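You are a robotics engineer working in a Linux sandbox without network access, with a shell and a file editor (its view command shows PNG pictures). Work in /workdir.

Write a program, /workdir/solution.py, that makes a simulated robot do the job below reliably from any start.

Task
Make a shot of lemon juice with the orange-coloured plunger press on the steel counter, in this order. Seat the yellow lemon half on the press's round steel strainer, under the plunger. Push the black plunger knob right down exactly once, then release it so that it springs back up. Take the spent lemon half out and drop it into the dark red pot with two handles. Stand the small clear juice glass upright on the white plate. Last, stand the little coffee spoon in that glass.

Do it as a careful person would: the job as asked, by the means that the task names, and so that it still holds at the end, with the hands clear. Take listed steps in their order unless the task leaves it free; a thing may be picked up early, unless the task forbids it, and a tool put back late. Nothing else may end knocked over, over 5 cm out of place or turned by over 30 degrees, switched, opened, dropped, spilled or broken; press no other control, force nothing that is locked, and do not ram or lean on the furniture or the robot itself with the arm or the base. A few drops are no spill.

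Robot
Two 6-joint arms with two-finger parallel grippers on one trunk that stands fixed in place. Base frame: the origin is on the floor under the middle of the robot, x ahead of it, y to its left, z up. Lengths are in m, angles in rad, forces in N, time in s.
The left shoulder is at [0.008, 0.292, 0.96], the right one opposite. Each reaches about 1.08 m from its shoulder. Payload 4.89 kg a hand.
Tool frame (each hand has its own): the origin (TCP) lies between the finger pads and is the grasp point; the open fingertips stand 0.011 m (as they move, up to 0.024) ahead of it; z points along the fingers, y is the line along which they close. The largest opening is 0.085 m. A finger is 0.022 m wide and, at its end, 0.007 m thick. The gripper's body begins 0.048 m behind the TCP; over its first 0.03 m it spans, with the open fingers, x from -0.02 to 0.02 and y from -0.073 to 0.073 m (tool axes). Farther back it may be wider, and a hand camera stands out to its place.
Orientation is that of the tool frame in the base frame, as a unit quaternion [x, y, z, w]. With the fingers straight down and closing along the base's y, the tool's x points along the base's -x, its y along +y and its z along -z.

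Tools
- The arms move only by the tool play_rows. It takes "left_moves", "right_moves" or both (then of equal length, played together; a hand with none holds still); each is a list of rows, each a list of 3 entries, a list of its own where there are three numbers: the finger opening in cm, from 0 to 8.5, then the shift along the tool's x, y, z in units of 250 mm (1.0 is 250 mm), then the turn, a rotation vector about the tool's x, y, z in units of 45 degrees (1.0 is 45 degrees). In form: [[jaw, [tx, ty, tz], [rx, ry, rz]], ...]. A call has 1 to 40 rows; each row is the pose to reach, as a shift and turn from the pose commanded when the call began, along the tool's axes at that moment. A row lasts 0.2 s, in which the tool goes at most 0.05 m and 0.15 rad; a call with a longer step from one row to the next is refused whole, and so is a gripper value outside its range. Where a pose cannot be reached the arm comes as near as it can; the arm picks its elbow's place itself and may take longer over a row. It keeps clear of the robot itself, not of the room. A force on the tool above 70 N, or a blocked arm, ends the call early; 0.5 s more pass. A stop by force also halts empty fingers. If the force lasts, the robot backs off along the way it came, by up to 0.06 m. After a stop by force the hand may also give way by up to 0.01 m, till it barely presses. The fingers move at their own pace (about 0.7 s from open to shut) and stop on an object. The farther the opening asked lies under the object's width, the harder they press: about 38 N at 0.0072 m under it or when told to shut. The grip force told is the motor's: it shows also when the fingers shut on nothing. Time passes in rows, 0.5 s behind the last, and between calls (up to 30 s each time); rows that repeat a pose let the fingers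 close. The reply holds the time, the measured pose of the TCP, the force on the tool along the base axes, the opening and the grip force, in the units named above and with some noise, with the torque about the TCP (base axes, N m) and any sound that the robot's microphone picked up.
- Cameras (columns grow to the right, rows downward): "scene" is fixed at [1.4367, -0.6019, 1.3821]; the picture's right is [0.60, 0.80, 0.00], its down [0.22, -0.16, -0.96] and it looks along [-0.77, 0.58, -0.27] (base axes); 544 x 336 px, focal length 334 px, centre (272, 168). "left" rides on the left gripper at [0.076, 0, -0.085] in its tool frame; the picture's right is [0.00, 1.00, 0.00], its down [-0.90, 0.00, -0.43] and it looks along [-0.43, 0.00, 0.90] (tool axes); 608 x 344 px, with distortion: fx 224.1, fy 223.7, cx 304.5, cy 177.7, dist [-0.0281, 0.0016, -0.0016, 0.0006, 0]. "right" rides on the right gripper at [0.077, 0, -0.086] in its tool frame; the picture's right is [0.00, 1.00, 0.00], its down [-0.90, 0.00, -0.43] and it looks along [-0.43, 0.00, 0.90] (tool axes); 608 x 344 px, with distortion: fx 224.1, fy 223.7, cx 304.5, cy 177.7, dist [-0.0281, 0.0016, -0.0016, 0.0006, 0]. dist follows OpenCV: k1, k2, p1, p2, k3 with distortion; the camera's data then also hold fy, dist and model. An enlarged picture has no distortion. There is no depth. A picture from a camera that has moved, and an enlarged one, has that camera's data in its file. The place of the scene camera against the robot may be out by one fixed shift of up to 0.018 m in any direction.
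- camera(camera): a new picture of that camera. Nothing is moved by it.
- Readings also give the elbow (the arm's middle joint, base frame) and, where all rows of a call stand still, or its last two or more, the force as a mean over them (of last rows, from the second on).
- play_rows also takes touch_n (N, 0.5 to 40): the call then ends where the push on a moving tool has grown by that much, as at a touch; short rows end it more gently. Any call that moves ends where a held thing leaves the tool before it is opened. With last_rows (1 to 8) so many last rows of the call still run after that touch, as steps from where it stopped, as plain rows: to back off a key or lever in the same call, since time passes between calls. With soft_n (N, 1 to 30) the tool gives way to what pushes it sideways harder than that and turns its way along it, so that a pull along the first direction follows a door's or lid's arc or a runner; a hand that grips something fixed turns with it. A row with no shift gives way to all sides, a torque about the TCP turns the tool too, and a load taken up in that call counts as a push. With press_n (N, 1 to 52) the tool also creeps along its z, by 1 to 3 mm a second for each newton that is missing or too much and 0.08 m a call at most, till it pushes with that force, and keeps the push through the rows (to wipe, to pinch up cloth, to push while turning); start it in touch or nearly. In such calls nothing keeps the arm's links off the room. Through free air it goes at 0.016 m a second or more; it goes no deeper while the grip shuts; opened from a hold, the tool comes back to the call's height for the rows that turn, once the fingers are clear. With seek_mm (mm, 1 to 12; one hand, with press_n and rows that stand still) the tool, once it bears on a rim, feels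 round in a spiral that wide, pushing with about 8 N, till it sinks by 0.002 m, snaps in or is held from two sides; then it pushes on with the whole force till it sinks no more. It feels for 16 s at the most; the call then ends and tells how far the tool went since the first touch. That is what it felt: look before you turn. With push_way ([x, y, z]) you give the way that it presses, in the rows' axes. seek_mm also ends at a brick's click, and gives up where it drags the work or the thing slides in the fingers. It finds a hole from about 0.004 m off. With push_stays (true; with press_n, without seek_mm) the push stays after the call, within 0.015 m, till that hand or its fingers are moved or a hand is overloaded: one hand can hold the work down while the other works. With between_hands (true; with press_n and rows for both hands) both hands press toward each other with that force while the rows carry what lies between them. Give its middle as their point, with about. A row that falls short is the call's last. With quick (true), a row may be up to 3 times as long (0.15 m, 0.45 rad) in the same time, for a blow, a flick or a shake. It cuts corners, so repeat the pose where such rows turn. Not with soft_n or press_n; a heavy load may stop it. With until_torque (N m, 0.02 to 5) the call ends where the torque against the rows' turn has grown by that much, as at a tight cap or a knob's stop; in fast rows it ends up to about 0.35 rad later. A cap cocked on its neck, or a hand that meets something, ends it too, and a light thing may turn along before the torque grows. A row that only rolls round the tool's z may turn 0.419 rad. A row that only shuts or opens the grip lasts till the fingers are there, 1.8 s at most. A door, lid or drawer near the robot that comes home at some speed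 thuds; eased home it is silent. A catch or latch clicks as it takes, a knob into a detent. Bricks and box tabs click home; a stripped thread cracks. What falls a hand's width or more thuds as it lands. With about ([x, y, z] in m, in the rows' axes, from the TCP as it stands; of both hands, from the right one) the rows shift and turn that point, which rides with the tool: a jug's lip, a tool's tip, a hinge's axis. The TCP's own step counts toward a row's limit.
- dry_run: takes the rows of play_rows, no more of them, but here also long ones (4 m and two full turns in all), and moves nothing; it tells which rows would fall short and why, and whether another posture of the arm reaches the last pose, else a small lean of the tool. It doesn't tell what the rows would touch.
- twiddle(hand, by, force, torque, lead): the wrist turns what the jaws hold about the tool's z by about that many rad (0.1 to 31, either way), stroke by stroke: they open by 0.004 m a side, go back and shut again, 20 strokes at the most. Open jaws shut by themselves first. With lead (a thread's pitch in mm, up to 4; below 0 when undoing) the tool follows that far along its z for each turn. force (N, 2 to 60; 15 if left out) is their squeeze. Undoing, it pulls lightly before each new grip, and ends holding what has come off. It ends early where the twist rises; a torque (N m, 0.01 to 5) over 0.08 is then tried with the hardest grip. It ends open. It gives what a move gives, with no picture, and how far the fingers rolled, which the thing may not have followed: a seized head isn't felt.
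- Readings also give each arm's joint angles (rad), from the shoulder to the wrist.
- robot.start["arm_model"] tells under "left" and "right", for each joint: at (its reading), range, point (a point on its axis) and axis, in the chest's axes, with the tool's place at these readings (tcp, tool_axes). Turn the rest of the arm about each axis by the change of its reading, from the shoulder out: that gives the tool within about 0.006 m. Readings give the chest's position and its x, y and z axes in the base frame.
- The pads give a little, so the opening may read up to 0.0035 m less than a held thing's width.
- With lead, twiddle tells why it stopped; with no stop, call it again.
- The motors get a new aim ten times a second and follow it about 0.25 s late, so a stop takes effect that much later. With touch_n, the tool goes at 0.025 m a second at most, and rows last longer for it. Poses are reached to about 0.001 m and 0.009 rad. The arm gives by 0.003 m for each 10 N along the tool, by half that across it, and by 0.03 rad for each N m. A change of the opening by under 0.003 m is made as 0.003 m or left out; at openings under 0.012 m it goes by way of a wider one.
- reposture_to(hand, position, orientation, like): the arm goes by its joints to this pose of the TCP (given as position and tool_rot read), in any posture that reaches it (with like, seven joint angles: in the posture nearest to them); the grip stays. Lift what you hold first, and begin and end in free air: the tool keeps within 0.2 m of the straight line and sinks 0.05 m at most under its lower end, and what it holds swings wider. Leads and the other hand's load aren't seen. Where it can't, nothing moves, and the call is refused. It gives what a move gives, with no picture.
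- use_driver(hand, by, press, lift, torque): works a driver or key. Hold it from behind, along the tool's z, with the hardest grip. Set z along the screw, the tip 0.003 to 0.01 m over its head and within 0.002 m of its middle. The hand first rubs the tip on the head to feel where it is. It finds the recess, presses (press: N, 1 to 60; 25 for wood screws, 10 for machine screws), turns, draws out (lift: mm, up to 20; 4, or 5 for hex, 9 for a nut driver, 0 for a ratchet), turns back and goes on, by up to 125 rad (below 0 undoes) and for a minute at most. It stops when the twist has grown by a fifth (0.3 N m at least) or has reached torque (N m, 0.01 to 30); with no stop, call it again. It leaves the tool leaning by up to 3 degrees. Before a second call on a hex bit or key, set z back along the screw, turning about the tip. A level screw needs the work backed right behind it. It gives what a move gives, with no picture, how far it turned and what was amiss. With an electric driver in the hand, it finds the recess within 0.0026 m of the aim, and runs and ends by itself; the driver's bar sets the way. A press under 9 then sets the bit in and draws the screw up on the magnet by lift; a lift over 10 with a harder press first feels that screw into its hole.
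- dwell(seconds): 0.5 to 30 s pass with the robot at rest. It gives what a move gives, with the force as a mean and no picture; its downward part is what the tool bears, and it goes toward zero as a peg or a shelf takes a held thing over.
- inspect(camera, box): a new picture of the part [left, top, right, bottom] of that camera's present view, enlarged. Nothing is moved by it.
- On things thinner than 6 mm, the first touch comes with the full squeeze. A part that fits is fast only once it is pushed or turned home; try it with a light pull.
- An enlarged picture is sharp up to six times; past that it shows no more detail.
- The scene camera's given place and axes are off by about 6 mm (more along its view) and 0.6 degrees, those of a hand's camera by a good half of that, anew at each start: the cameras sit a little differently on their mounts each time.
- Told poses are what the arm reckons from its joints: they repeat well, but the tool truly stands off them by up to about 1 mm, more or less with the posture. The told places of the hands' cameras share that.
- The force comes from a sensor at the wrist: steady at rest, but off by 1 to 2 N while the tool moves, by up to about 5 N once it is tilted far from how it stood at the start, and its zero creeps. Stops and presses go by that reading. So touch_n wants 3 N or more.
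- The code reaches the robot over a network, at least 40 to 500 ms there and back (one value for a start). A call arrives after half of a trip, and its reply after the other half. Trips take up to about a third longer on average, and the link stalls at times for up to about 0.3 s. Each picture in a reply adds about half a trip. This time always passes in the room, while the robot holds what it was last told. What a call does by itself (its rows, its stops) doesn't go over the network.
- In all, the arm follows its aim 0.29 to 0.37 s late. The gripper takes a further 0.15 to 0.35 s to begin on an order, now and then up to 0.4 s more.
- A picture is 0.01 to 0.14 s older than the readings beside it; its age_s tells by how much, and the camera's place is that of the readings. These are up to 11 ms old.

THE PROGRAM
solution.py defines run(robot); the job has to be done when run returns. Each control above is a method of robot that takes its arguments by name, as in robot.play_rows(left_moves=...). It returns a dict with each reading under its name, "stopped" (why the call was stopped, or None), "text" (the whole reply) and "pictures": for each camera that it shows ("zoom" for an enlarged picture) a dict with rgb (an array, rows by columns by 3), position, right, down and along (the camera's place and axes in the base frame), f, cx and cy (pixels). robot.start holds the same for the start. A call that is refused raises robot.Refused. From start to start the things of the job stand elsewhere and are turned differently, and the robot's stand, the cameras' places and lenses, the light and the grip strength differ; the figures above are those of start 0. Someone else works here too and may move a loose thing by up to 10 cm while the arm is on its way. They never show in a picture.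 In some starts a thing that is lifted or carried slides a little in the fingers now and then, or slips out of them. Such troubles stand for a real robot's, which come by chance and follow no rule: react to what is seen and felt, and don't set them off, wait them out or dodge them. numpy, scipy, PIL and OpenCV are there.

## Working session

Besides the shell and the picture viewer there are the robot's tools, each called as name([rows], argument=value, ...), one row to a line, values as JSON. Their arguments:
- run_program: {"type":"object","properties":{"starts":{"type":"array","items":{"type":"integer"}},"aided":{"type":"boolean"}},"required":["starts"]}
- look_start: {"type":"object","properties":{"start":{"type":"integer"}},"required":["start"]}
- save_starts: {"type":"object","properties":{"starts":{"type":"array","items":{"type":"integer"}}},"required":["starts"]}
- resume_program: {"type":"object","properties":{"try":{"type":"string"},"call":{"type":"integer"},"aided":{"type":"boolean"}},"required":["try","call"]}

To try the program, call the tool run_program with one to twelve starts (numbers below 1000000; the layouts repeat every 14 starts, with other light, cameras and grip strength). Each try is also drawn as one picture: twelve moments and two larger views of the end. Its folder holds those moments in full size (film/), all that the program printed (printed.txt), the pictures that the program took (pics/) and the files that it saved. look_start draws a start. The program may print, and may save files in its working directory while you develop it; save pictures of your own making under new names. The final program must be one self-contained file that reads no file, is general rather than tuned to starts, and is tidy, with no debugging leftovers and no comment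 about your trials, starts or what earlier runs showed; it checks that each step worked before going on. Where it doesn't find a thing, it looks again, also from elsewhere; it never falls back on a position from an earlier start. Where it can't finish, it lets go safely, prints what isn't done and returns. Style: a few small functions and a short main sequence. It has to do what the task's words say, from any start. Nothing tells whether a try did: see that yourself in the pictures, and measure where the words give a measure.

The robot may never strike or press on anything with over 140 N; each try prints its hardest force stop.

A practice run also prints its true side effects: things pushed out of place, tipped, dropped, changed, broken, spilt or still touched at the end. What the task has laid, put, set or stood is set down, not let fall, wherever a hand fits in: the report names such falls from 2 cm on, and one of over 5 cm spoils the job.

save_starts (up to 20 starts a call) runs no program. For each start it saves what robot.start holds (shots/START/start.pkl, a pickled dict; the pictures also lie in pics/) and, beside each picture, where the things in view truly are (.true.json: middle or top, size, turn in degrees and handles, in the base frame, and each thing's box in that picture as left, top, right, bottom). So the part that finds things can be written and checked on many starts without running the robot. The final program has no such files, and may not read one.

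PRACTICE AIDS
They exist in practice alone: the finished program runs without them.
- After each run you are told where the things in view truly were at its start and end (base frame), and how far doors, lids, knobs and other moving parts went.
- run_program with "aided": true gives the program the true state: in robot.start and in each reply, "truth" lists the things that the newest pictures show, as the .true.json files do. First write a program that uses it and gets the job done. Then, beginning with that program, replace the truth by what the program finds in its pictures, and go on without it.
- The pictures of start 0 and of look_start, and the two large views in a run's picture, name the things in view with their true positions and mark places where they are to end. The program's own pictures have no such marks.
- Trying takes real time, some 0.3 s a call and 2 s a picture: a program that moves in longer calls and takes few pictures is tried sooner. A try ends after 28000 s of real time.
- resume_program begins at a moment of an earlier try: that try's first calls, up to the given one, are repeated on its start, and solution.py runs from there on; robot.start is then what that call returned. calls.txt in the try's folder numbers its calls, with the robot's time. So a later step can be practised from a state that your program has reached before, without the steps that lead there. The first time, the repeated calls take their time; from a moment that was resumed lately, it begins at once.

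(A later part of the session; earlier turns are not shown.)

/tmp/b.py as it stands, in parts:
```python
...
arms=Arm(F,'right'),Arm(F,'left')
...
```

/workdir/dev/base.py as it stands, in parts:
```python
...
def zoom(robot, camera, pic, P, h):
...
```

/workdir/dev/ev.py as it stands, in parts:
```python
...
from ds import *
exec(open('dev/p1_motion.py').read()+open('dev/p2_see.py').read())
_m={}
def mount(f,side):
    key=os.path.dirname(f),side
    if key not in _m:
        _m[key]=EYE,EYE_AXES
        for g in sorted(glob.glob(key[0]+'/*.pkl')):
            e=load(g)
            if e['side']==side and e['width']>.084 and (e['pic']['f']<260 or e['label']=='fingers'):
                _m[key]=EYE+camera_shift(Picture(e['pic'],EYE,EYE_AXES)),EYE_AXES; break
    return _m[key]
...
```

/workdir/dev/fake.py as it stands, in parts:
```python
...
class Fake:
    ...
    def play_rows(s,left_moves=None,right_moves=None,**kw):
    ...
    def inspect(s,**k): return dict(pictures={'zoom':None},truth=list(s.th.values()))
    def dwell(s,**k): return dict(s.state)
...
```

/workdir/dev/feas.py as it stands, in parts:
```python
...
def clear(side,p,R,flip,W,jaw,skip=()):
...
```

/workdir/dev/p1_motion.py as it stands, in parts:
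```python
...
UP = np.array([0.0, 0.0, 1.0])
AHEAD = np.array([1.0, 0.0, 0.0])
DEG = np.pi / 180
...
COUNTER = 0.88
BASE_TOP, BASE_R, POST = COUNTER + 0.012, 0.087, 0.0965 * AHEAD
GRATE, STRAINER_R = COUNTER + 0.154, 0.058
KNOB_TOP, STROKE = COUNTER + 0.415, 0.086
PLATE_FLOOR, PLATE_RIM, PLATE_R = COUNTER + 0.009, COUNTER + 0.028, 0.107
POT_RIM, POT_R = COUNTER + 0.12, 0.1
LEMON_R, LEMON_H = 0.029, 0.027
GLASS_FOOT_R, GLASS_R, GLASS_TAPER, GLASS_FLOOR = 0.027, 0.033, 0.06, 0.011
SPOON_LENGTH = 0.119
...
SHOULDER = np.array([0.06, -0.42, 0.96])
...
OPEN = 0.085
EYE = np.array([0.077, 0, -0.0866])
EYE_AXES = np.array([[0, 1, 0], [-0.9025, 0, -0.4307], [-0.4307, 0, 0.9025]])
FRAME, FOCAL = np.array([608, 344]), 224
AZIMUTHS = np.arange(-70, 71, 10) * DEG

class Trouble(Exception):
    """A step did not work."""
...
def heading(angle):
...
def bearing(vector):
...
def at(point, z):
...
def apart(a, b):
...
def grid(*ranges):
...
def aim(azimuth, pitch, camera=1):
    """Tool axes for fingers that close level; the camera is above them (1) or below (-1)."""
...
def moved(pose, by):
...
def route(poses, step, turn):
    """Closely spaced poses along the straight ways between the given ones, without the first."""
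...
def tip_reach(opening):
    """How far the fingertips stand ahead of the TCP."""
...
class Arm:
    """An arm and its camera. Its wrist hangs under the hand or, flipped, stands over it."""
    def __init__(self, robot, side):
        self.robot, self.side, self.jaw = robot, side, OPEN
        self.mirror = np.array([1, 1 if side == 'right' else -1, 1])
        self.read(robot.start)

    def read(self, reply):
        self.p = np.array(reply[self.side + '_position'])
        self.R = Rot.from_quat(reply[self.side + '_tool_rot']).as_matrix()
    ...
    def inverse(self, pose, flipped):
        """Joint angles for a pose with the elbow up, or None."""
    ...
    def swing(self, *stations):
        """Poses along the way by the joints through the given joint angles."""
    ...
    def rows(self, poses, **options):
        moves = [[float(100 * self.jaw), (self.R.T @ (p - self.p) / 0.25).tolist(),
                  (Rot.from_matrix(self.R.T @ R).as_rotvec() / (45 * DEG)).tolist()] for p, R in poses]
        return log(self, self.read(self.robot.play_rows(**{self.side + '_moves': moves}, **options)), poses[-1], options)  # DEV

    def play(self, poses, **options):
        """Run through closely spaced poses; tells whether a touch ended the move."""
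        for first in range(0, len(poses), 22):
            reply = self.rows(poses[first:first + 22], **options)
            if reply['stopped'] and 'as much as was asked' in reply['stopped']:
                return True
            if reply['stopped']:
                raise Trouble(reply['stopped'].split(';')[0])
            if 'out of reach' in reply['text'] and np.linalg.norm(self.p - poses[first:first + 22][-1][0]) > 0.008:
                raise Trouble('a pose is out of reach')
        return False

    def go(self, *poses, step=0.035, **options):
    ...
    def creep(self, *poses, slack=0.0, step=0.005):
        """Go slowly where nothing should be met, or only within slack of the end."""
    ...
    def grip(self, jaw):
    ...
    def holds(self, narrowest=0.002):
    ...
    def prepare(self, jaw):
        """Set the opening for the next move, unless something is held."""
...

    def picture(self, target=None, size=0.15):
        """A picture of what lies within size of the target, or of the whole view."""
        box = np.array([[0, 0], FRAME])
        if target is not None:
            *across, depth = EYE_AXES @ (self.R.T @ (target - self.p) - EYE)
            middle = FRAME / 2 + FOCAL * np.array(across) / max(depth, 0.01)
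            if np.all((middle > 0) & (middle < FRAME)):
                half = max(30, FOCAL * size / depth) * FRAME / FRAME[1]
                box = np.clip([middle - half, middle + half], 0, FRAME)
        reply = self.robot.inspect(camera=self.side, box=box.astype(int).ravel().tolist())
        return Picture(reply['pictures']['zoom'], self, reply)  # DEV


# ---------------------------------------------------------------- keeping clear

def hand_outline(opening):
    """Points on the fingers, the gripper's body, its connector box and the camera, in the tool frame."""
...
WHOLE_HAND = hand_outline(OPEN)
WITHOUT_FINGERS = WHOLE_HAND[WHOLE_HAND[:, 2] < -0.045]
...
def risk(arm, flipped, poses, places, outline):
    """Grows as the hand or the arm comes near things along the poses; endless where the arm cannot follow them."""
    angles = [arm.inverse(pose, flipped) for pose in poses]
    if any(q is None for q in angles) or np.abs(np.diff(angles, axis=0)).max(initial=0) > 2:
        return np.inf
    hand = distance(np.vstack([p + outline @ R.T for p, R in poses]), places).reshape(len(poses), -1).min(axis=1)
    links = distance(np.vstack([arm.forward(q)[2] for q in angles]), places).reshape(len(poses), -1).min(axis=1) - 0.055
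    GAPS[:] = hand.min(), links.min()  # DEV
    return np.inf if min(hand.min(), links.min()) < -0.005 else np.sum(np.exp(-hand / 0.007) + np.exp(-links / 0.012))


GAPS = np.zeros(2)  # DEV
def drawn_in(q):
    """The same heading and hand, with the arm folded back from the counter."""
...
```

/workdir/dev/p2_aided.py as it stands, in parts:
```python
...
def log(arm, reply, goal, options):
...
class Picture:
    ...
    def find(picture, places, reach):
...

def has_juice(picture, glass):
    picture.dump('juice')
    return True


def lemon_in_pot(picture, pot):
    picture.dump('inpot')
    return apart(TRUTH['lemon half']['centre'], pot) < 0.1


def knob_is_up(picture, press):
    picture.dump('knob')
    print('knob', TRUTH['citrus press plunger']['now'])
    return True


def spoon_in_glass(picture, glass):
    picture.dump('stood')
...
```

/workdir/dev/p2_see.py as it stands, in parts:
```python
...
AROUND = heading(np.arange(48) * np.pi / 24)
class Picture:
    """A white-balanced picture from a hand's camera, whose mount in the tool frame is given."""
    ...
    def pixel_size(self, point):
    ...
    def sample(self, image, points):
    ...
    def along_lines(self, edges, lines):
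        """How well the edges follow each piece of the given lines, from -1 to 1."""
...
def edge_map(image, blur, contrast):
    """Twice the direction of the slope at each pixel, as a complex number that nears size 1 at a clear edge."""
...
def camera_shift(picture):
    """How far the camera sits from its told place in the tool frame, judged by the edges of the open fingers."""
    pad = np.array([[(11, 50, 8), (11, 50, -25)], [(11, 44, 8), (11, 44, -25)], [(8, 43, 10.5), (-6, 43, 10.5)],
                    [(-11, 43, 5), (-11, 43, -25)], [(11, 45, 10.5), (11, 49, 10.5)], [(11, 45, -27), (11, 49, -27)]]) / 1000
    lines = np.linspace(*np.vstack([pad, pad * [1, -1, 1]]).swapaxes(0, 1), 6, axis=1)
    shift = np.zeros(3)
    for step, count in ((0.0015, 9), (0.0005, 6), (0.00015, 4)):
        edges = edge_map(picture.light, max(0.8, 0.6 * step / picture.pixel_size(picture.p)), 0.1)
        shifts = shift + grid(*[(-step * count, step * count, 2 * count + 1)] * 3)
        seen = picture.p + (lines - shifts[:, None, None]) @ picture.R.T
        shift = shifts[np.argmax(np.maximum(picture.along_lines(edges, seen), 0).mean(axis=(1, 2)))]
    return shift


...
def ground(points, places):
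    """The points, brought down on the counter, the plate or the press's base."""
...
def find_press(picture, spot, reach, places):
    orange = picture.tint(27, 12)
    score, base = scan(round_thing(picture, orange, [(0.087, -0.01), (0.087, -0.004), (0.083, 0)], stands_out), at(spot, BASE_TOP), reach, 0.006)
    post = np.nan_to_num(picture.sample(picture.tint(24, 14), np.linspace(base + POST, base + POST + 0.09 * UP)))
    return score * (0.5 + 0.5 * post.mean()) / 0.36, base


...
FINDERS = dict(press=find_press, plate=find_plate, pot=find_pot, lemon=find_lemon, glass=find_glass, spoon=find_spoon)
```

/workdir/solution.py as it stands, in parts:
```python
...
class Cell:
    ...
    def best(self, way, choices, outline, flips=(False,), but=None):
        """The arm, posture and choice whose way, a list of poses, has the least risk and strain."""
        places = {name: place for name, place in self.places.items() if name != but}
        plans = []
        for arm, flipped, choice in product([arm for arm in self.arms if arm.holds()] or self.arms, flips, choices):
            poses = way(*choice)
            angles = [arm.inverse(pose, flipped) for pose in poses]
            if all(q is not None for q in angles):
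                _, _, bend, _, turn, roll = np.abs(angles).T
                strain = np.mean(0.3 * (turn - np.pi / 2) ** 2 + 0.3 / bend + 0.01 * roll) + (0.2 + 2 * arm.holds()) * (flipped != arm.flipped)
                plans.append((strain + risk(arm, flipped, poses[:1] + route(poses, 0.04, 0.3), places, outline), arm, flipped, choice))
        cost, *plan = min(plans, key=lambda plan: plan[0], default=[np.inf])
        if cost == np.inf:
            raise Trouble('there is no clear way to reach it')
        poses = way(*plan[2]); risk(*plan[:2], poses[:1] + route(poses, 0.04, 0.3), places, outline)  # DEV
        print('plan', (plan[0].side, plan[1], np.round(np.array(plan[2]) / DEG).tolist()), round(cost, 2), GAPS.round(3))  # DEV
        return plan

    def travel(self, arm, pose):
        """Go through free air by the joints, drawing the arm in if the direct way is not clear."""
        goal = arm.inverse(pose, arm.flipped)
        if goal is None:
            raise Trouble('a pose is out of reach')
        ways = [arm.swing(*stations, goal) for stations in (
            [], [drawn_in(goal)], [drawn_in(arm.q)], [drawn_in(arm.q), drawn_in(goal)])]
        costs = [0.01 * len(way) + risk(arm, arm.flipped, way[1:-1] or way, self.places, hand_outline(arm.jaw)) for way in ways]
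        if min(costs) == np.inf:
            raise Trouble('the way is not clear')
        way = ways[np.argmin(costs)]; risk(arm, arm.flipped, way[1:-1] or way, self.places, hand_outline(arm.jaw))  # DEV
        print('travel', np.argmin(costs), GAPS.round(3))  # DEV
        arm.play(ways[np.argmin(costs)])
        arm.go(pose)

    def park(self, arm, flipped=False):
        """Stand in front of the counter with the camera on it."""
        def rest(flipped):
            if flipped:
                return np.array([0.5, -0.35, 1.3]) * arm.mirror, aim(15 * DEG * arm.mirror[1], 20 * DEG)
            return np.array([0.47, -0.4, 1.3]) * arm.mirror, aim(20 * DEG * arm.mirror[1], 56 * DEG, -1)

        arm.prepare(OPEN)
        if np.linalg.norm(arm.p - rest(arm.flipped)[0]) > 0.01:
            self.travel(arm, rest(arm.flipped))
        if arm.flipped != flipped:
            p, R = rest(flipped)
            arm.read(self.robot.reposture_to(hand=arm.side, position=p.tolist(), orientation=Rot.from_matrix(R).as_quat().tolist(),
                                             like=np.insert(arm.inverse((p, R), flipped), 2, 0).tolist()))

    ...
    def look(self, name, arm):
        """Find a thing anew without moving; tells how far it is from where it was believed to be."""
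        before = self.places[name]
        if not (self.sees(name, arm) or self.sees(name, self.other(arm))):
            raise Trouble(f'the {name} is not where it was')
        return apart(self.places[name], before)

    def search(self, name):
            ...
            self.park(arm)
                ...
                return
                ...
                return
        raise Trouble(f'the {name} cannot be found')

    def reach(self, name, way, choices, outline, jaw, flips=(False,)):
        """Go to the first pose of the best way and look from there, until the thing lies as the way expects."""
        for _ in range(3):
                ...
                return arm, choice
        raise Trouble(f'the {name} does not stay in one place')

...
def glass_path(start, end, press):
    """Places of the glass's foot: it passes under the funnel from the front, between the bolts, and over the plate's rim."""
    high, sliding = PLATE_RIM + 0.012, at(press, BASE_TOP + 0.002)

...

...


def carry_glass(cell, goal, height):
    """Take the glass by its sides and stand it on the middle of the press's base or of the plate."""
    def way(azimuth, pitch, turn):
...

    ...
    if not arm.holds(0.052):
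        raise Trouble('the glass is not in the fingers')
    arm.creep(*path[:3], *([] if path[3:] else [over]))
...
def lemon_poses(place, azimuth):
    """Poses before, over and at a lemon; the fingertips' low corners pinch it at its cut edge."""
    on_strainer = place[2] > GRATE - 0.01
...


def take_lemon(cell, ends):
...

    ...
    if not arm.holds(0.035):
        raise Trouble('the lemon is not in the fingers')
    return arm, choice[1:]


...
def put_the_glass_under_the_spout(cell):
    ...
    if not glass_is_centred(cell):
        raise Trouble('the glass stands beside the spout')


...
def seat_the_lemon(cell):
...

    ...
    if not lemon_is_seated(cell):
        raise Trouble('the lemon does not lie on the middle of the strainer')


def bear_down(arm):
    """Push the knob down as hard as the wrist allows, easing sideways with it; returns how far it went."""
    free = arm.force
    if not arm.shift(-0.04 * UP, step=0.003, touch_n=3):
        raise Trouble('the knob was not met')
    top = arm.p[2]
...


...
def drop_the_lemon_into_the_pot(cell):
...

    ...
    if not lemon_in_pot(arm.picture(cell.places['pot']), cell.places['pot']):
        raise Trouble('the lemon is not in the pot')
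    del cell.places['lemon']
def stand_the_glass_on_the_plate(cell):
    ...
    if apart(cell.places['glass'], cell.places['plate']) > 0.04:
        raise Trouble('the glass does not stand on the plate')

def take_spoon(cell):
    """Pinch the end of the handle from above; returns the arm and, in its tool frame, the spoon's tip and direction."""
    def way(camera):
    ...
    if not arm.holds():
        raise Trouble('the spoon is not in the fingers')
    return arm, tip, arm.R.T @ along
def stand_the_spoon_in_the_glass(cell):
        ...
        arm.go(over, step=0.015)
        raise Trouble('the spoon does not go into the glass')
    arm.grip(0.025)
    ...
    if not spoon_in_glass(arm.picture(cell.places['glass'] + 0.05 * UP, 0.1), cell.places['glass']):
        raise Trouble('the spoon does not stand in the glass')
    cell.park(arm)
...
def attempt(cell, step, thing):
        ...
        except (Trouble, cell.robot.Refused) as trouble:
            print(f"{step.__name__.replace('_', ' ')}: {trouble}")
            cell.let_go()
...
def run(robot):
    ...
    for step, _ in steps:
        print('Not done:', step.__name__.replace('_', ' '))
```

```bash
cd /workdir && mkdir -p dev/old && cp dev/p1_motion.py dev/old/p1_015.py && cp dev/p3_steps.py dev/old/p3_015.py && python - <<'EOF'
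s=open('dev/p1_motion.py').read()
s=s.replace("""        self.mirror = np.array([1, 1 if side == 'right' else -1, 1])
        self.read(robot.start)
""","""        self.mirror = np.array([1, 1 if side == 'right' else -1, 1])
        self.eye_shift, self.eye_turn, self.eye_trust = np.zeros(3), np.eye(3), 0.0
        self.carried = []
        self.read(robot.start)
""")
s=s.replace("""        return log(self, self.read(self.robot.play_rows(**{self.side + '_moves': moves}, **options)), poses[-1], options)  # DEV
""","""        reply = self.read(self.robot.play_rows(**{self.side + '_moves': moves}, **options))
        reached = np.argmin([np.linalg.norm(p - self.p) for p, _ in poses])
        self.carried = self.carried + poses[:reached + 1] if self.holds() else []
        return reply
""")
a=s.index("    def picture(self, target=None"); b=s.index("\n\n# ---------------------------------------------------------------- keeping clear")
s=s[:a]+'''    def zoom(self, box):
        return self.robot.inspect(camera=self.side, box=np.ravel(box).astype(int).tolist())['pictures']['zoom']

    def picture(self, spot):
        """A picture of what stands round the spot, enlarged if that is far away."""
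        *across, depth = EYE_AXES @ (self.R.T @ (spot[:3] + 0.04 * UP - self.p) - EYE)
        half = FRAME * np.clip(FOCAL * 0.17 / max(depth, 0.01) / FRAME[1], 0.1, 0.5)
        middle = np.clip(FRAME / 2 + FOCAL * np.array(across) / max(depth, 0.01), half, FRAME - half)
        return Picture(self.zoom([middle - half, middle + half]), self.eye_turn @ (EYE + self.eye_shift), EYE_AXES @ self.eye_turn.T)

    def calibrate(self):
        """Learn from the open fingers where the camera sits; the clearest picture counts."""
        if self.width > OPEN - 0.001:
            trust, shift = camera_shift(Picture(self.zoom(FINGERS_BOX), EYE, EYE_AXES))
            if trust > self.eye_trust:
                self.eye_trust, self.eye_shift = trust, shift

    def align(self, seen, known):
        """Learn how the camera is turned from a far place that it saw beside where that is known to be."""
        turn, _ = Rot.align_vectors(self.R.T @ (known - self.p), self.R.T @ (seen - self.p))
        self.eye_turn = turn.as_matrix() @ self.eye_turn
'''+s[b:]
s=s.replace("FRAME, FOCAL = np.array([608, 344]), 224\n","FRAME, FOCAL, FINGERS_BOX = np.array([608, 344]), 224, [124, 140, 484, 344]\n")
s=s.replace("    GAPS[:] = hand.min(), links.min()  # DEV\n","").replace("GAPS = np.zeros(2)  # DEV\n","")
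open('dev/p1_motion.py','w').write(s)

s=open('dev/p2_see.py').read()
s=s.replace('''"""How far the camera sits from its told place in the tool frame, judged by the edges of the open fingers."""''',
'''"""How clearly the edges of the open fingers show, and how far they put the camera from its told place."""''')
s=s.replace("""        shift = shifts[np.argmax(np.maximum(picture.along_lines(edges, seen), 0).mean(axis=(1, 2)))]
    return shift
""","""        scores = np.maximum(picture.along_lines(edges, seen), 0).mean(axis=(1, 2))
        shift = shifts[np.argmax(scores)]
    return scores.max(), shift
""")
s=s.replace("[(0.087, -0.01), (0.087, -0.004), (0.083, 0)]","[(BASE_R, -0.006), (BASE_R - 0.005, 0)]")
s+='''

def has_juice(picture, glass):
    """Juice is a yellower disc than the base round the glass."""
    hue = (picture.hue + 180) % 360
    inside, beside = [picture.sample(hue, glass + r * AROUND + z * UP) for r, z in ((0.012, 0.016), (0.045, 0))]
    return np.nanmedian(inside) - np.nanmedian(beside) > 4


def spoon_stands_in(picture, glass):
    """The handle shows as a line from the glass's middle up over its rim."""
    edges = edge_map(picture.light, max(0.9, 0.001 / picture.pixel_size(glass)), 0.01)
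    feet = glass + GLASS_FLOOR * UP + grid((-0.012, 0.012, 9), (-0.012, 0.012, 9), (0, 0, 1))[:, None]
    rims = glass + 0.1 * UP + GLASS_R * AROUND
    lines = np.linspace(feet + 0.5 * (rims - feet), feet + 1.25 * (rims - feet), 16, axis=2)
    return picture.along_lines(edges, lines).mean(axis=2).max() > 0.6
'''
open('dev/p2_see.py','w').write(s)
s=open('dev/ev.py').read().replace("camera_shift(Picture(e['pic'],EYE,EYE_AXES)),","camera_shift(Picture(e['pic'],EYE,EYE_AXES))[1],")
open('dev/ev.py','w').write(s)
EOF
cat > dev/p3_steps.py <<'EOF'


# ---------------------------------------------------------------- both arms and what they know

class Cell:
    def __init__(self, robot):
        self.robot, self.places, self.pushed = robot, {}, False
        self.arms = Arm(robot, 'right'), Arm(robot, 'left')

    def other(self, arm):
        return self.arms[arm is self.arms[0]]

    def best(self, way, choices, outline, flips=(False,), but=None, dislike=lambda *choice: 0):
        """The arm, posture and choice whose way, a list of poses, has the least risk and strain."""
        places = {name: place for name, place in self.places.items() if name != but}
        plans = []
        for arm, flipped, choice in product([arm for arm in self.arms if arm.holds()] or self.arms, flips, choices):
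            poses = way(*choice)
            angles = [arm.inverse(pose, flipped) for pose in poses]
            if all(q is not None for q in angles):
                _, _, bend, _, turn, roll = np.abs(angles).T
                cost = np.mean(0.3 * (turn - np.pi / 2) ** 2 + 0.3 / bend + 0.01 * roll) + (0.2 + 2 * arm.holds()) * flipped
                cost += risk(arm, flipped, poses[:1] + route(poses, 0.04, 0.3), places, outline) + dislike(*choice)
                plans.append((cost, arm, flipped, choice))
        cost, *plan = min(plans, key=lambda plan: plan[0], default=[np.inf])
        if cost == np.inf:
            raise Trouble('there is no clear way to reach it')
        return plan

    def travel(self, arm, pose):
        """Go through free air by the joints, drawing the arm in if the direct way is not clear."""
        goal = arm.inverse(pose, arm.flipped)
        if goal is None:
            raise Trouble('a pose is out of reach')
        ways = [arm.swing(*stations, goal) for stations in (
            [], [drawn_in(goal)], [drawn_in(arm.q)], [drawn_in(arm.q), drawn_in(goal)])]
        costs = [0.01 * len(way) + risk(arm, arm.flipped, way[1:-1] or way, self.places, hand_outline(arm.jaw)) for way in ways]
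        if min(costs) == np.inf:
            raise Trouble('the way is not clear')
        arm.play(ways[np.argmin(costs)])
        arm.go(pose)

    def park(self, arm, flipped=False):
        """Stand in front of the counter with the camera on it."""
        arm.prepare(OPEN)
        if not arm.is_parked():
            self.travel(arm, arm.rest(arm.flipped))
        if arm.flipped != flipped:
            arm.flip()

    def bring(self, arm, flipped, pose, jaw=OPEN):
        self.park(self.other(arm))
        if arm.flipped != flipped:
            self.park(arm, flipped)
        arm.prepare(jaw)
        self.travel(arm, pose)
        arm.calibrate()

    def watcher(self, spot):
        """The arm on the spot's side, parked."""
        arm = self.arms[int(spot[1] > 0.05)]
        self.park(arm)
        return arm

    def view(self, spot, elevation, away):
        """Point a camera at the spot from close by; returns that arm."""
        def way(azimuth, camera):
            R = aim(azimuth, elevation - camera * 15 * DEG, camera)
            return [(spot[:3] - away * aim(azimuth, elevation)[:, 2] - R @ EYE, R)]

        arm, flipped, choice = self.best(way, list(product((0, -20 * DEG, 20 * DEG), (-1, 1))), WHOLE_HAND)
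        self.bring(arm, flipped, way(*choice)[0])
        return arm

    def sees(self, name, views, reach=0.13):
        """Look for a thing in each view, an arm and a spot, and note the best match if it is good."""
        finds = [FINDERS[name](arm.picture(spot), spot[:3], reach, self.places) for arm, spot in views]
        score, place = max(finds, key=lambda find: find[0])
        if score > 1:
            self.places[name] = place
        return score > 1

    def look(self, name, arm, needed=True):
        """Find a thing anew with this arm's camera or else the other's; tells how far it is from its last place."""
        before = self.places[name]
        if not any(self.sees(name, [(eyes, before)]) for eyes in (arm, self.other(arm))) and needed:
            raise Trouble(f'the {name} is not where it was')
        return apart(self.places[name], before)

    def search(self, name):
        """Find a thing near its last place, else anywhere on the counter, else from closer by."""
        known = [self.places[name]] if name in self.places else []
        middle = at(self.places.get('press', 0.9 * AHEAD) - 0.05 * AHEAD, COUNTER)
        spots = [middle + [0, y, 0] for y in (-0.55, -0.25, 0.05, 0.35)]
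        if known and self.sees(name, ((self.watcher(spot), spot) for spot in known)):
            return
        if self.sees(name, ((self.watcher(spot), spot) for spot in spots), 0.2):
            return
        for spot in known + [self.places['pot']] * (name == 'lemon') + spots[::-1]:
            if self.sees(name, [(self.view(spot, 70 * DEG, 0.4), spot)], 0.2):
                return
        raise Trouble(f'the {name} cannot be found')

    def reach(self, name, way, choices, outline, **preferences):
        """Go to the first pose of the best way and look from there, until the thing lies as the way expects."""
        for _ in range(3):
            arm, flipped, choice = self.best(way, choices, outline, but=name, **preferences)
            self.bring(arm, flipped, way(*choice)[0])
            if self.look(name, arm) < 0.015:
                return arm, choice
            self.look('plate', self.other(arm), needed=False)
        raise Trouble(f'the {name} does not stay in one place')

    def let_go(self):
        """Take whatever is held back to where it was picked up, open the hands, back away and park."""
        for arm in self.arms:
            if arm.holds():
                arm.go(*arm.carried[::-1], step=0.02)
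            if not arm.is_parked():
                arm.grip(OPEN)
                arm.shift(0.01 * UP - 0.1 * arm.R[:, 2], step=0.005, touch_n=10)
            self.park(arm)


# ---------------------------------------------------------------- handling the glass

def glass_path(start, end, press):
    """Places of the glass's foot: it passes under the funnel from the front, between the bolts, and over the plate's rim."""
    high, sliding = PLATE_RIM + 0.012, at(press, BASE_TOP + 0.002)

    def exit_from(place):
        if apart(place, press) < 0.06:
            return [at(place, sliding[2]), sliding - 0.055 * AHEAD, at(press - 0.105 * AHEAD, high)]
        between = heading(bearing(place - press)) - AHEAD
        return [at(place, high), at(press + 0.13 * heading(bearing(between)), high)]

    if max(apart(start, press), apart(end, press)) < 0.06:
        return [start, at(start, sliding[2]), at(end, sliding[2]), end]
    return [start, *exit_from(start), *exit_from(end)[::-1], end]


def carry_glass(cell, goal, height):
    """Take the glass by its sides and stand it on the middle of the press's base or of the plate."""
    def way(azimuth, pitch, turn):
        feet = glass_path(cell.places['glass'], at(cell.places[goal], height), cell.places['press'])
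        turns = [0] * (len(feet) - 2) + [turn] * 2
        poses = [(foot + 0.066 * UP - 0.008 * heading(azimuth + t), aim(azimuth + t, pitch)) for foot, t in zip(feet, turns)]
        return [moved(poses[0], -0.11 * heading(azimuth)), *poses, moved(poses[-1], 0.005 * UP - 0.08 * heading(azimuth + turn))]

    turns = (0,) if goal == 'press' else (0, -25 * DEG, 25 * DEG)
    choices = list(product(AZIMUTHS, (8 * DEG, 15 * DEG, 28 * DEG), turns))
    arm, choice = cell.reach('glass', way, choices, WHOLE_HAND, flips=(True, False))
    ready, grasp, *path, over, _, _ = way(*choice)
    arm.go(moved(grasp, 0.55 * (ready[0] - grasp[0])))
    arm.creep(grasp, slack=0.006)
    arm.grip(0.04)
    if not arm.holds(0.052):
        raise Trouble('the glass is not in the fingers')
    arm.creep(*path[:3], *([] if path[3:] else [over]))
    arm.go(*path[3:], over, step=0.012)
    while goal == 'plate' and cell.look('plate', cell.other(arm), needed=False) > 0.015:
        arm.go(way(*choice)[-3], step=0.01)
    over, stand, away = way(*choice)[-3:]
    arm.go(over, step=0.01)
    if not arm.go(moved(stand, -0.008 * UP), step=0.002, touch_n=4) or arm.p[2] > stand[0][2] + 0.013:
        raise Trouble(f'the glass does not come to stand on the {goal}')
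    arm.grip(OPEN)
    cell.places['glass'] = at(cell.places[goal], height)
    arm.go(away, step=0.015)
    cell.look('glass', arm)


# ---------------------------------------------------------------- handling the lemon

def lemon_poses(place, azimuth):
    """Poses before, over and at a lemon; the fingertips' low corners pinch it at its cut edge."""
    on_strainer = place[2] > GRATE - 0.01
    R, ahead = aim(azimuth, (31 if on_strainer else 37) * DEG), heading(azimuth)
    pinch = place + 0.002 * ahead + (0.002 if on_strainer else 0.001) * UP - R @ [-0.011, 0, tip_reach(2 * LEMON_R)], R
    if on_strainer:
        return [moved(pinch, 0.016 * UP - 0.115 * ahead), moved(pinch, 0.016 * UP - 0.004 * ahead), pinch]
    return [moved(pinch, 0.08 * UP - 0.04 * ahead), moved(pinch, 0.035 * UP), pinch]


def take_lemon(cell, ends):
    """Pick the lemon up so that the hand can go on to one of the ends; returns the arm and the end's azimuth."""
    def way(azimuth, last):
        before, over, pinch = lemon_poses(cell.places['lemon'], azimuth)
        end = ends(last)
        return [before, over, pinch, over, before, (at(before[0], max(before[0][2], end[0][0][2])), before[1]), *end]

    def under_fingers(azimuth, _):
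        tips = cell.places['lemon'] + grid((-0.012, 0.004, 2), (-0.046, 0.046, 2), (0, 0, 1)) @ Rot.from_rotvec(-azimuth * UP).as_matrix()
        return 100 * max(0, ground(tips, cell.places)[:, 2].max() - cell.places['lemon'][2] - 0.003)

    choices = [(first, last) for first, last in product(AZIMUTHS, AZIMUTHS) if abs(first - last) < 65 * DEG]
    arm, choice = cell.reach('lemon', way, choices, WITHOUT_FINGERS, dislike=under_fingers)
    before, over, pinch, _, _, raised, *_ = way(*choice)
    arm.jaw = 0.074
    arm.go(moved(over, 0.4 * (before[0] - over[0])), step=0.015)
    arm.creep(over)
    if arm.go(pinch, step=0.003, touch_n=3) and arm.p[2] > pinch[0][2] + 0.001:
        arm.shift(0.002 * UP)
        arm.grip(0.062)
        arm.go(pinch, step=0.002, touch_n=3)
    for jaw in (0.046, 0.042, 0.038):
        arm.grip(jaw)
        if arm.squeeze > 14:
            break
    if not arm.holds(0.04):
        raise Trouble('the lemon is not in the fingers')
    arm.go(over, step=0.006)
    arm.go(before, raised, step=0.02)
    return arm, choice[1]


# ---------------------------------------------------------------- handling the plunger and the spoon

def bear_down(cell, arm):
    """Push the knob down as hard as the wrist allows, easing sideways with it; returns how far it went."""
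    free = arm.force
    if not arm.shift(-0.04 * UP, step=0.003, touch_n=3):
        raise Trouble('the knob was not met')
    top, cell.pushed = arm.p[2], True
    arm.shift(-0.058 * UP, step=0.008)
    for _ in range(20):
        if np.linalg.norm(arm.force) > 62 or top - arm.p[2] > STROKE:
            break
        arm.shift(0.0003 * (arm.force - free) * [1, 1, 0] - min(0.008, (66 - arm.force[2]) / 2500) * UP, step=0.002)
    arm.read(cell.robot.dwell(seconds=1.5))
    return top - arm.p[2]


def take_spoon(cell):
    """Pinch the end of the handle from above; returns the arm and, in its tool frame, the spoon's tip and direction."""
    def way(camera):
        along = heading(cell.places['spoon'][3])
        end = ground(cell.places['spoon'][:3] - (SPOON_LENGTH / 2 - 0.013) * along, cell.places)
        shoulder = SHOULDER * [1, -np.sign(end[1]), 1]
        outward, lean = heading(bearing(end - shoulder)), np.clip((apart(end, shoulder) - 0.87) / 0.22, 0, 0.5)
        R = Rot.from_rotvec(lean * np.cross(outward, UP)).as_matrix() @ aim(bearing(along), 90 * DEG, camera)
        pinch = end - tip_reach(0.025) * R[:, 2] + 0.012 * np.sin(lean) * UP, R
        return [moved(pinch, 0.06 * UP - 0.025 * outward), pinch, moved(pinch, 0.16 * UP - 0.08 * outward)]

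    arm, choice = cell.reach('spoon', way, [(1,), (-1,)], WITHOUT_FINGERS)
    ready, pinch, raised = way(*choice)
    arm.jaw = 0.025
    arm.go(moved(pinch, 0.025 * UP), step=0.012)
    arm.creep(moved(pinch, 0.006 * UP), slack=0.01)
    arm.go(moved(pinch, -0.004 * UP), step=0.001, touch_n=3)
    arm.shift(0.001 * UP)
    arm.grip(0.0)
    if not arm.holds():
        raise Trouble('the spoon is not in the fingers')
    spoon, along = cell.places['spoon'][:3], heading(cell.places['spoon'][3])
    tip, along = arm.R.T @ (spoon + SPOON_LENGTH / 2 * along + 0.005 * UP - arm.p), arm.R.T @ along
    arm.go(ready, raised, step=0.015)
    return arm, tip, along


# ---------------------------------------------------------------- the steps

def find_the_press(cell):
    for arm in cell.arms:
        cell.park(arm)
        arm.calibrate()
    for name in ('press', 'plate', 'pot'):
        cell.search(name)
    close = cell.view(cell.places['press'], 45 * DEG, 0.3)
    cell.look('press', close)
    press = cell.places['press']
    cell.sees('glass', [(close, press)])
    for arm in cell.arms:
        cell.park(arm)
        score, seen = find_press(arm.picture(press), press, 0.04, cell.places)
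        if score > 1:
            arm.align(seen, press)


def put_the_glass_under_the_spout(cell):
    cell.search('glass')
    if apart(cell.places['glass'], cell.places['press']) > 0.014:
        carry_glass(cell, 'press', BASE_TOP)
    if apart(cell.places['glass'], cell.places['press']) > 0.014:
        raise Trouble('the glass stands beside the spout')


def lemon_is_seated(cell):
    return np.linalg.norm(cell.places['lemon'] - at(cell.places['press'], GRATE)) < 0.011


def seat_the_lemon(cell):
    def ends(azimuth):
        return lemon_poses(at(cell.places['press'], GRATE), azimuth)

    cell.search('lemon')
    if lemon_is_seated(cell):
        return
    arm, azimuth = take_lemon(cell, ends)
    before, over, seat = ends(azimuth)
    arm.go(before, moved(over, 0.4 * (before[0] - over[0])), step=0.025)
    arm.creep(over)
    arm.go(seat, step=0.0015, touch_n=3)
    arm.grip(0.074)
    cell.places['lemon'] = at(cell.places['press'], GRATE)
    arm.go(moved(over, 0.15 * (before[0] - over[0])), before, step=0.015)
    cell.look('lemon', arm)
    if not lemon_is_seated(cell):
        raise Trouble('the lemon does not lie on the middle of the strainer')


def push_the_plunger_once(cell):
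    def way(azimuth, pitch):
        R = aim(azimuth, pitch, -1)
        over = at(cell.places['press'], KNOB_TOP + 0.025) - R @ [0.011, 0, tip_reach(0)], R
        return [moved(over, -0.1 * heading(azimuth)), over, moved(over, -0.13 * UP)]

    if cell.pushed:
        return
    put_the_glass_under_the_spout(cell)
    seat_the_lemon(cell)
    arm, flipped, choice = cell.best(way, list(product(AZIMUTHS, (15 * DEG, 25 * DEG))), WITHOUT_FINGERS)
    ready, over, _ = way(*choice)
    cell.bring(arm, flipped, ready, 0.0)
    arm.go(over)
    try:
        if max(cell.look(name, cell.other(arm)) for name in ('lemon', 'glass')) > 0.02:
            raise Trouble('the lemon or the glass has been moved')
        bear_down(cell, arm)
    finally:
        arm.shift(max(0, over[0][2] - arm.p[2]) * UP, step=0.01)
        arm.go(ready, step=0.02)


def see_the_juice_and_the_plunger_up(cell):
    cell.search('glass')
    if not any(has_juice(arm.picture(cell.places['glass']), cell.places['glass']) for arm in cell.arms):
        raise Trouble('there is no juice in the glass')
    cell.search('lemon')


def drop_the_lemon_into_the_pot(cell):
    def ends(azimuth):
        inside = at(cell.places['pot'], COUNTER + 0.062) + 0.03 * heading(azimuth), aim(azimuth, 65 * DEG)
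        return [moved(inside, 0.125 * UP - 0.01 * heading(azimuth)), inside]

    cell.search('lemon')
    if apart(cell.places['lemon'], cell.places['pot']) > POT_R:
        arm, azimuth = take_lemon(cell, ends)
        arm.go(ends(azimuth)[0], step=0.025)
        while cell.look('pot', arm) > 0.015:
            arm.go(ends(azimuth)[0], step=0.025)
        above, inside = ends(azimuth)
        arm.creep(above, inside, slack=0.05)
        arm.grip(0.074)
        cell.places['lemon'] = cell.places['pot']
        arm.go(above, step=0.025)
        cell.look('lemon', arm)
    if apart(cell.places['lemon'], cell.places['pot']) > POT_R:
        raise Trouble('the lemon is not in the pot')
    del cell.places['lemon']


def stand_the_glass_on_the_plate(cell):
    cell.search('glass')
    if apart(cell.places['glass'], cell.places['plate']) > 0.035:
        carry_glass(cell, 'plate', PLATE_FLOOR)
    if apart(cell.places['glass'], cell.places['plate']) > 0.035:
        raise Trouble('the glass does not stand on the plate')


def spoon_is_in(cell):
    glass = cell.places['glass']
    return all(spoon_stands_in(arm.picture(glass), glass) for arm in cell.arms)


def stand_the_spoon_in_the_glass(cell):
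    def way(azimuth):
        R = aim(azimuth, np.arcsin(along[2]) + 17 * DEG, -np.sign(along[0]))
        stand = cell.places['glass'] + GLASS_FLOOR * UP - 0.008 * heading(azimuth) - R @ tip, R
        over = moved(stand, 0.135 * UP + 0.006 * heading(azimuth))
        return [over, moved(over, -0.04 * UP), stand, moved(stand, 0.04 * UP - 0.08 * heading(azimuth))]

    stand_the_glass_on_the_plate(cell)
    cell.search('spoon')
    arm, tip, along = take_spoon(cell)
    _, flipped, (azimuth,) = cell.best(way, [(azimuth,) for azimuth in AZIMUTHS], WITHOUT_FINGERS)
    cell.bring(arm, flipped, way(azimuth)[0])
    while cell.look('glass', cell.other(arm)) > 0.02:
        arm.go(way(azimuth)[0], step=0.02)
    over, mouth, stand, away = way(azimuth)
    arm.go(over, mouth, step=0.015)
    arm.go(moved(stand, -0.003 * UP), step=0.003, touch_n=3)
    if arm.p[2] > stand[0][2] + 0.015:
        raise Trouble('the spoon does not go into the glass')
    arm.grip(0.025)
    arm.go(away, step=0.015)
    cell.park(arm)
    if not spoon_is_in(cell):
        raise Trouble('the spoon does not stand in the glass')


def attempt(cell, step):
    """Try a step a few times, each time from the parking places and with a new look at what stands in the way."""
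    for _ in range(5):
        try:
            cell.let_go()
            if step is not find_the_press:
                cell.search('plate')
                cell.search('pot')
            step(cell)
            for arm in cell.arms:
                cell.park(arm)
            return True
        except (Trouble, cell.robot.Refused) as trouble:
            print(f"{step.__name__.replace('_', ' ')}: {trouble}")
    return False


def run(robot):
    cell = Cell(robot)
    steps = [find_the_press, put_the_glass_under_the_spout, seat_the_lemon, push_the_plunger_once, see_the_juice_and_the_plunger_up,
             drop_the_lemon_into_the_pot, stand_the_glass_on_the_plate, stand_the_spoon_in_the_glass]
    while steps and attempt(cell, steps[0]):
        steps.pop(0)
    for step in steps:
        print('Not done:', step.__name__.replace('_', ' '))
    cell.let_go()
EOF
cat dev/fake.py; cat /tmp/b.py
```

```text
"""Kinematic stand-in for the robot: checks plans offline with the true places."""
import sys, pickle, json, numpy as np, io, contextlib, time, os, re
from scipy.spatial.transform import Rotation as Rot
ns={}
exec(''.join(open(f'/workdir/dev/{f}.py').read() for f in ('p1_motion','p2_aided','p3_steps')),ns)
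class Fake:
    class Refused(Exception): pass
    def __init__(s,i,jit=None):
        s.start=pickle.load(open(f'/workdir/shots/{i}/start.pkl','rb'))
        th={}
        for c in ['left','right','scene']:
            for t in json.load(open(f'/workdir/shots/{i}/pics/000_{c}.true.json'))['things']: th[t['name']]=t
        s.th=th; s.start['truth']=list(th.values()); s.state=dict(s.start); s.k={a:ns['Arm'](s,a) for a in ('left','right')}; s.t=0; s.held=None
        if jit: jit(th)
    def put(s,side,p,R,q):
        a=s.k[side]; a.p,a.R,a.q=p,R,q; a.flipped=bool(q[4]<0)
        s.state.update({side+'_position':a.p,side+'_tool_rot':Rot.from_matrix(a.R).as_quat(),side+'_joint angles':np.insert(a.q,2,0),'t':s.t})
    def reposture_to(s,hand,position,orientation,like):
        s.t+=3.4; s.put(hand,np.array(position),Rot.from_quat(orientation).as_matrix(),np.delete(like,2)); return dict(s.state)
    def play_rows(s,left_moves=None,right_moves=None,**kw):
        side='left' if left_moves else 'right'; a=s.k[side]; p0,R0=a.p,a.R; stopped=None
        for j,t,r in (left_moves or right_moves):
            p=p0+R0@np.array(t)*.25; R=R0@Rot.from_rotvec(np.array(r)*np.pi/4).as_matrix()
            assert np.linalg.norm(p-a.p)<=0.05 and Rot.from_matrix(a.R.T@R).magnitude()<=0.15
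            q=a.inverse((p,R),a.flipped)
            if q is None: print('!!!unreachable',p.round(3)); q=a.q
            s.t+=max(.2,np.linalg.norm(p-a.p)/0.025*('touch_n' in kw)); s.put(side,p,R,q)
            if 'touch_n' in kw and j==0 and 1.29<p[2]<1.312: stopped='as much as was asked'; break
        s.t+=.8
        if j<5 and s.held is None and s.state[side+'_gripper_width']>j/100+0.005:
            for n,w in (('small glass',0.059),('lemon half',0.052),('coffee spoon',0.011)):
                if np.linalg.norm(s.th[n]['centre']-a.p)<0.055 and j/100<w and s.held is None: s.held=n,w,a.R.T@(s.th[n]['centre']-a.p)
        if s.held:
            n,w,d=s.held; c=a.p+a.R@d; t=s.th[n]; dz=c[2]-t['centre'][2]
            s.th[n]=dict(t,centre=c.round(4).tolist(),foot_top_z=[z+dz for z in t['foot_top_z']],tilt=60 if n=='coffee spoon' else 0)
            if j/100>w: s.held=None
        s.state.update({side+'_gripper_width':s.held[1] if s.held else j/100,side+'_grasp_force':20 if s.held else 0})
        return dict(s.state,text='',stopped=stopped)
    def inspect(s,**k): return dict(pictures={'zoom':None},truth=list(s.th.values()))
    def dwell(s,**k): return dict(s.state)
os.makedirs('/tmp/fk',exist_ok=True); os.chdir('/tmp/fk')
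def go(i,jit=None):
    f=Fake(i,jit); buf=io.StringIO(); t0=time.time(); ns['TRUTH'].clear()
    try:
        with contextlib.redirect_stdout(buf): ns['run'](f)
    except Exception as e:
        import traceback; traceback.print_exc()
    out=''
    for l in buf.getvalue().split('\n'):
        if l.startswith('travel'):
            r=[float(x) for x in re.findall(r'-?\d+\.\d*',l)]; k=int(l[7])
            if k or min(r)<0.03: out+=f' T{k}:{r}'
        elif l.startswith('=='): out+='\n   '+l[3:22]+':'
        elif l and not l.startswith(('  t=','PIC','dwell','knob','stroke','NO PROPER')): out+=' '+l.replace('plan ','').replace("'",'').replace('.0,',',').replace('.0]',']')
    print('start',i,'cpu',round(time.time()-t0,1),'t',round(f.t),out)
if __name__=='__main__':
    for i in map(int,sys.argv[1:]): go(i)
import pickle,json,numpy as np
exec(open('/workdir/dev/motion.py').read())
def world(i):
    th={}
    for c in ['left','right','scene']:
        for t in json.load(open(f'/workdir/shots/{i}/pics/000_{c}.true.json'))['things']: th[t['name']]=t
    N={'press': 'citrus press strainer', 'pot': 'enamel pot', 'plate': 'serving platter', 'lemon': 'lemon half','glass': 'small glass', 'spoon': 'coffee spoon'}
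    return {k:np.array(th[n].get('centre',th[n].get('top'))) for k,n in N.items()}
class F: start=pickle.load(open('/workdir/shots/0/start.pkl','rb'))
arms=Arm(F,'right'),Arm(F,'left')
if __name__=='__main__':
  for i in range(14):
    w=world(i); g=at(w['glass'],BASE_TOP); p=at(w['press'],BASE_TOP)
    if apart(g,p)<0.008: print(i,'centred'); continue
    pl={k:v for k,v in w.items() if k!='glass'}
    print(i,(g-p).round(3),p.round(2))
    for arm in arms:
        res=[]
        for az,pitch,z in product(range(-70,71,10),(12,15,18,21,24,27,30),(0.05,0.056,0.062,0.068,0.074,0.08)):
            R=aim(az*DEG,pitch*DEG); t=g+z*UP-0.012*heading(az*DEG)
            if arm.inverse(t,R) is None: continue
            poses=[(t-0.1*heading(az*DEG),R),(t,R),(t+p-g+0.002*UP,R)]
            res.append((round(clearance(arm,poses[:1]+route(poses),pl,0.08),4),az,pitch,z))
        print('   ',arm.side,sorted(res)[::-1][:4])
```

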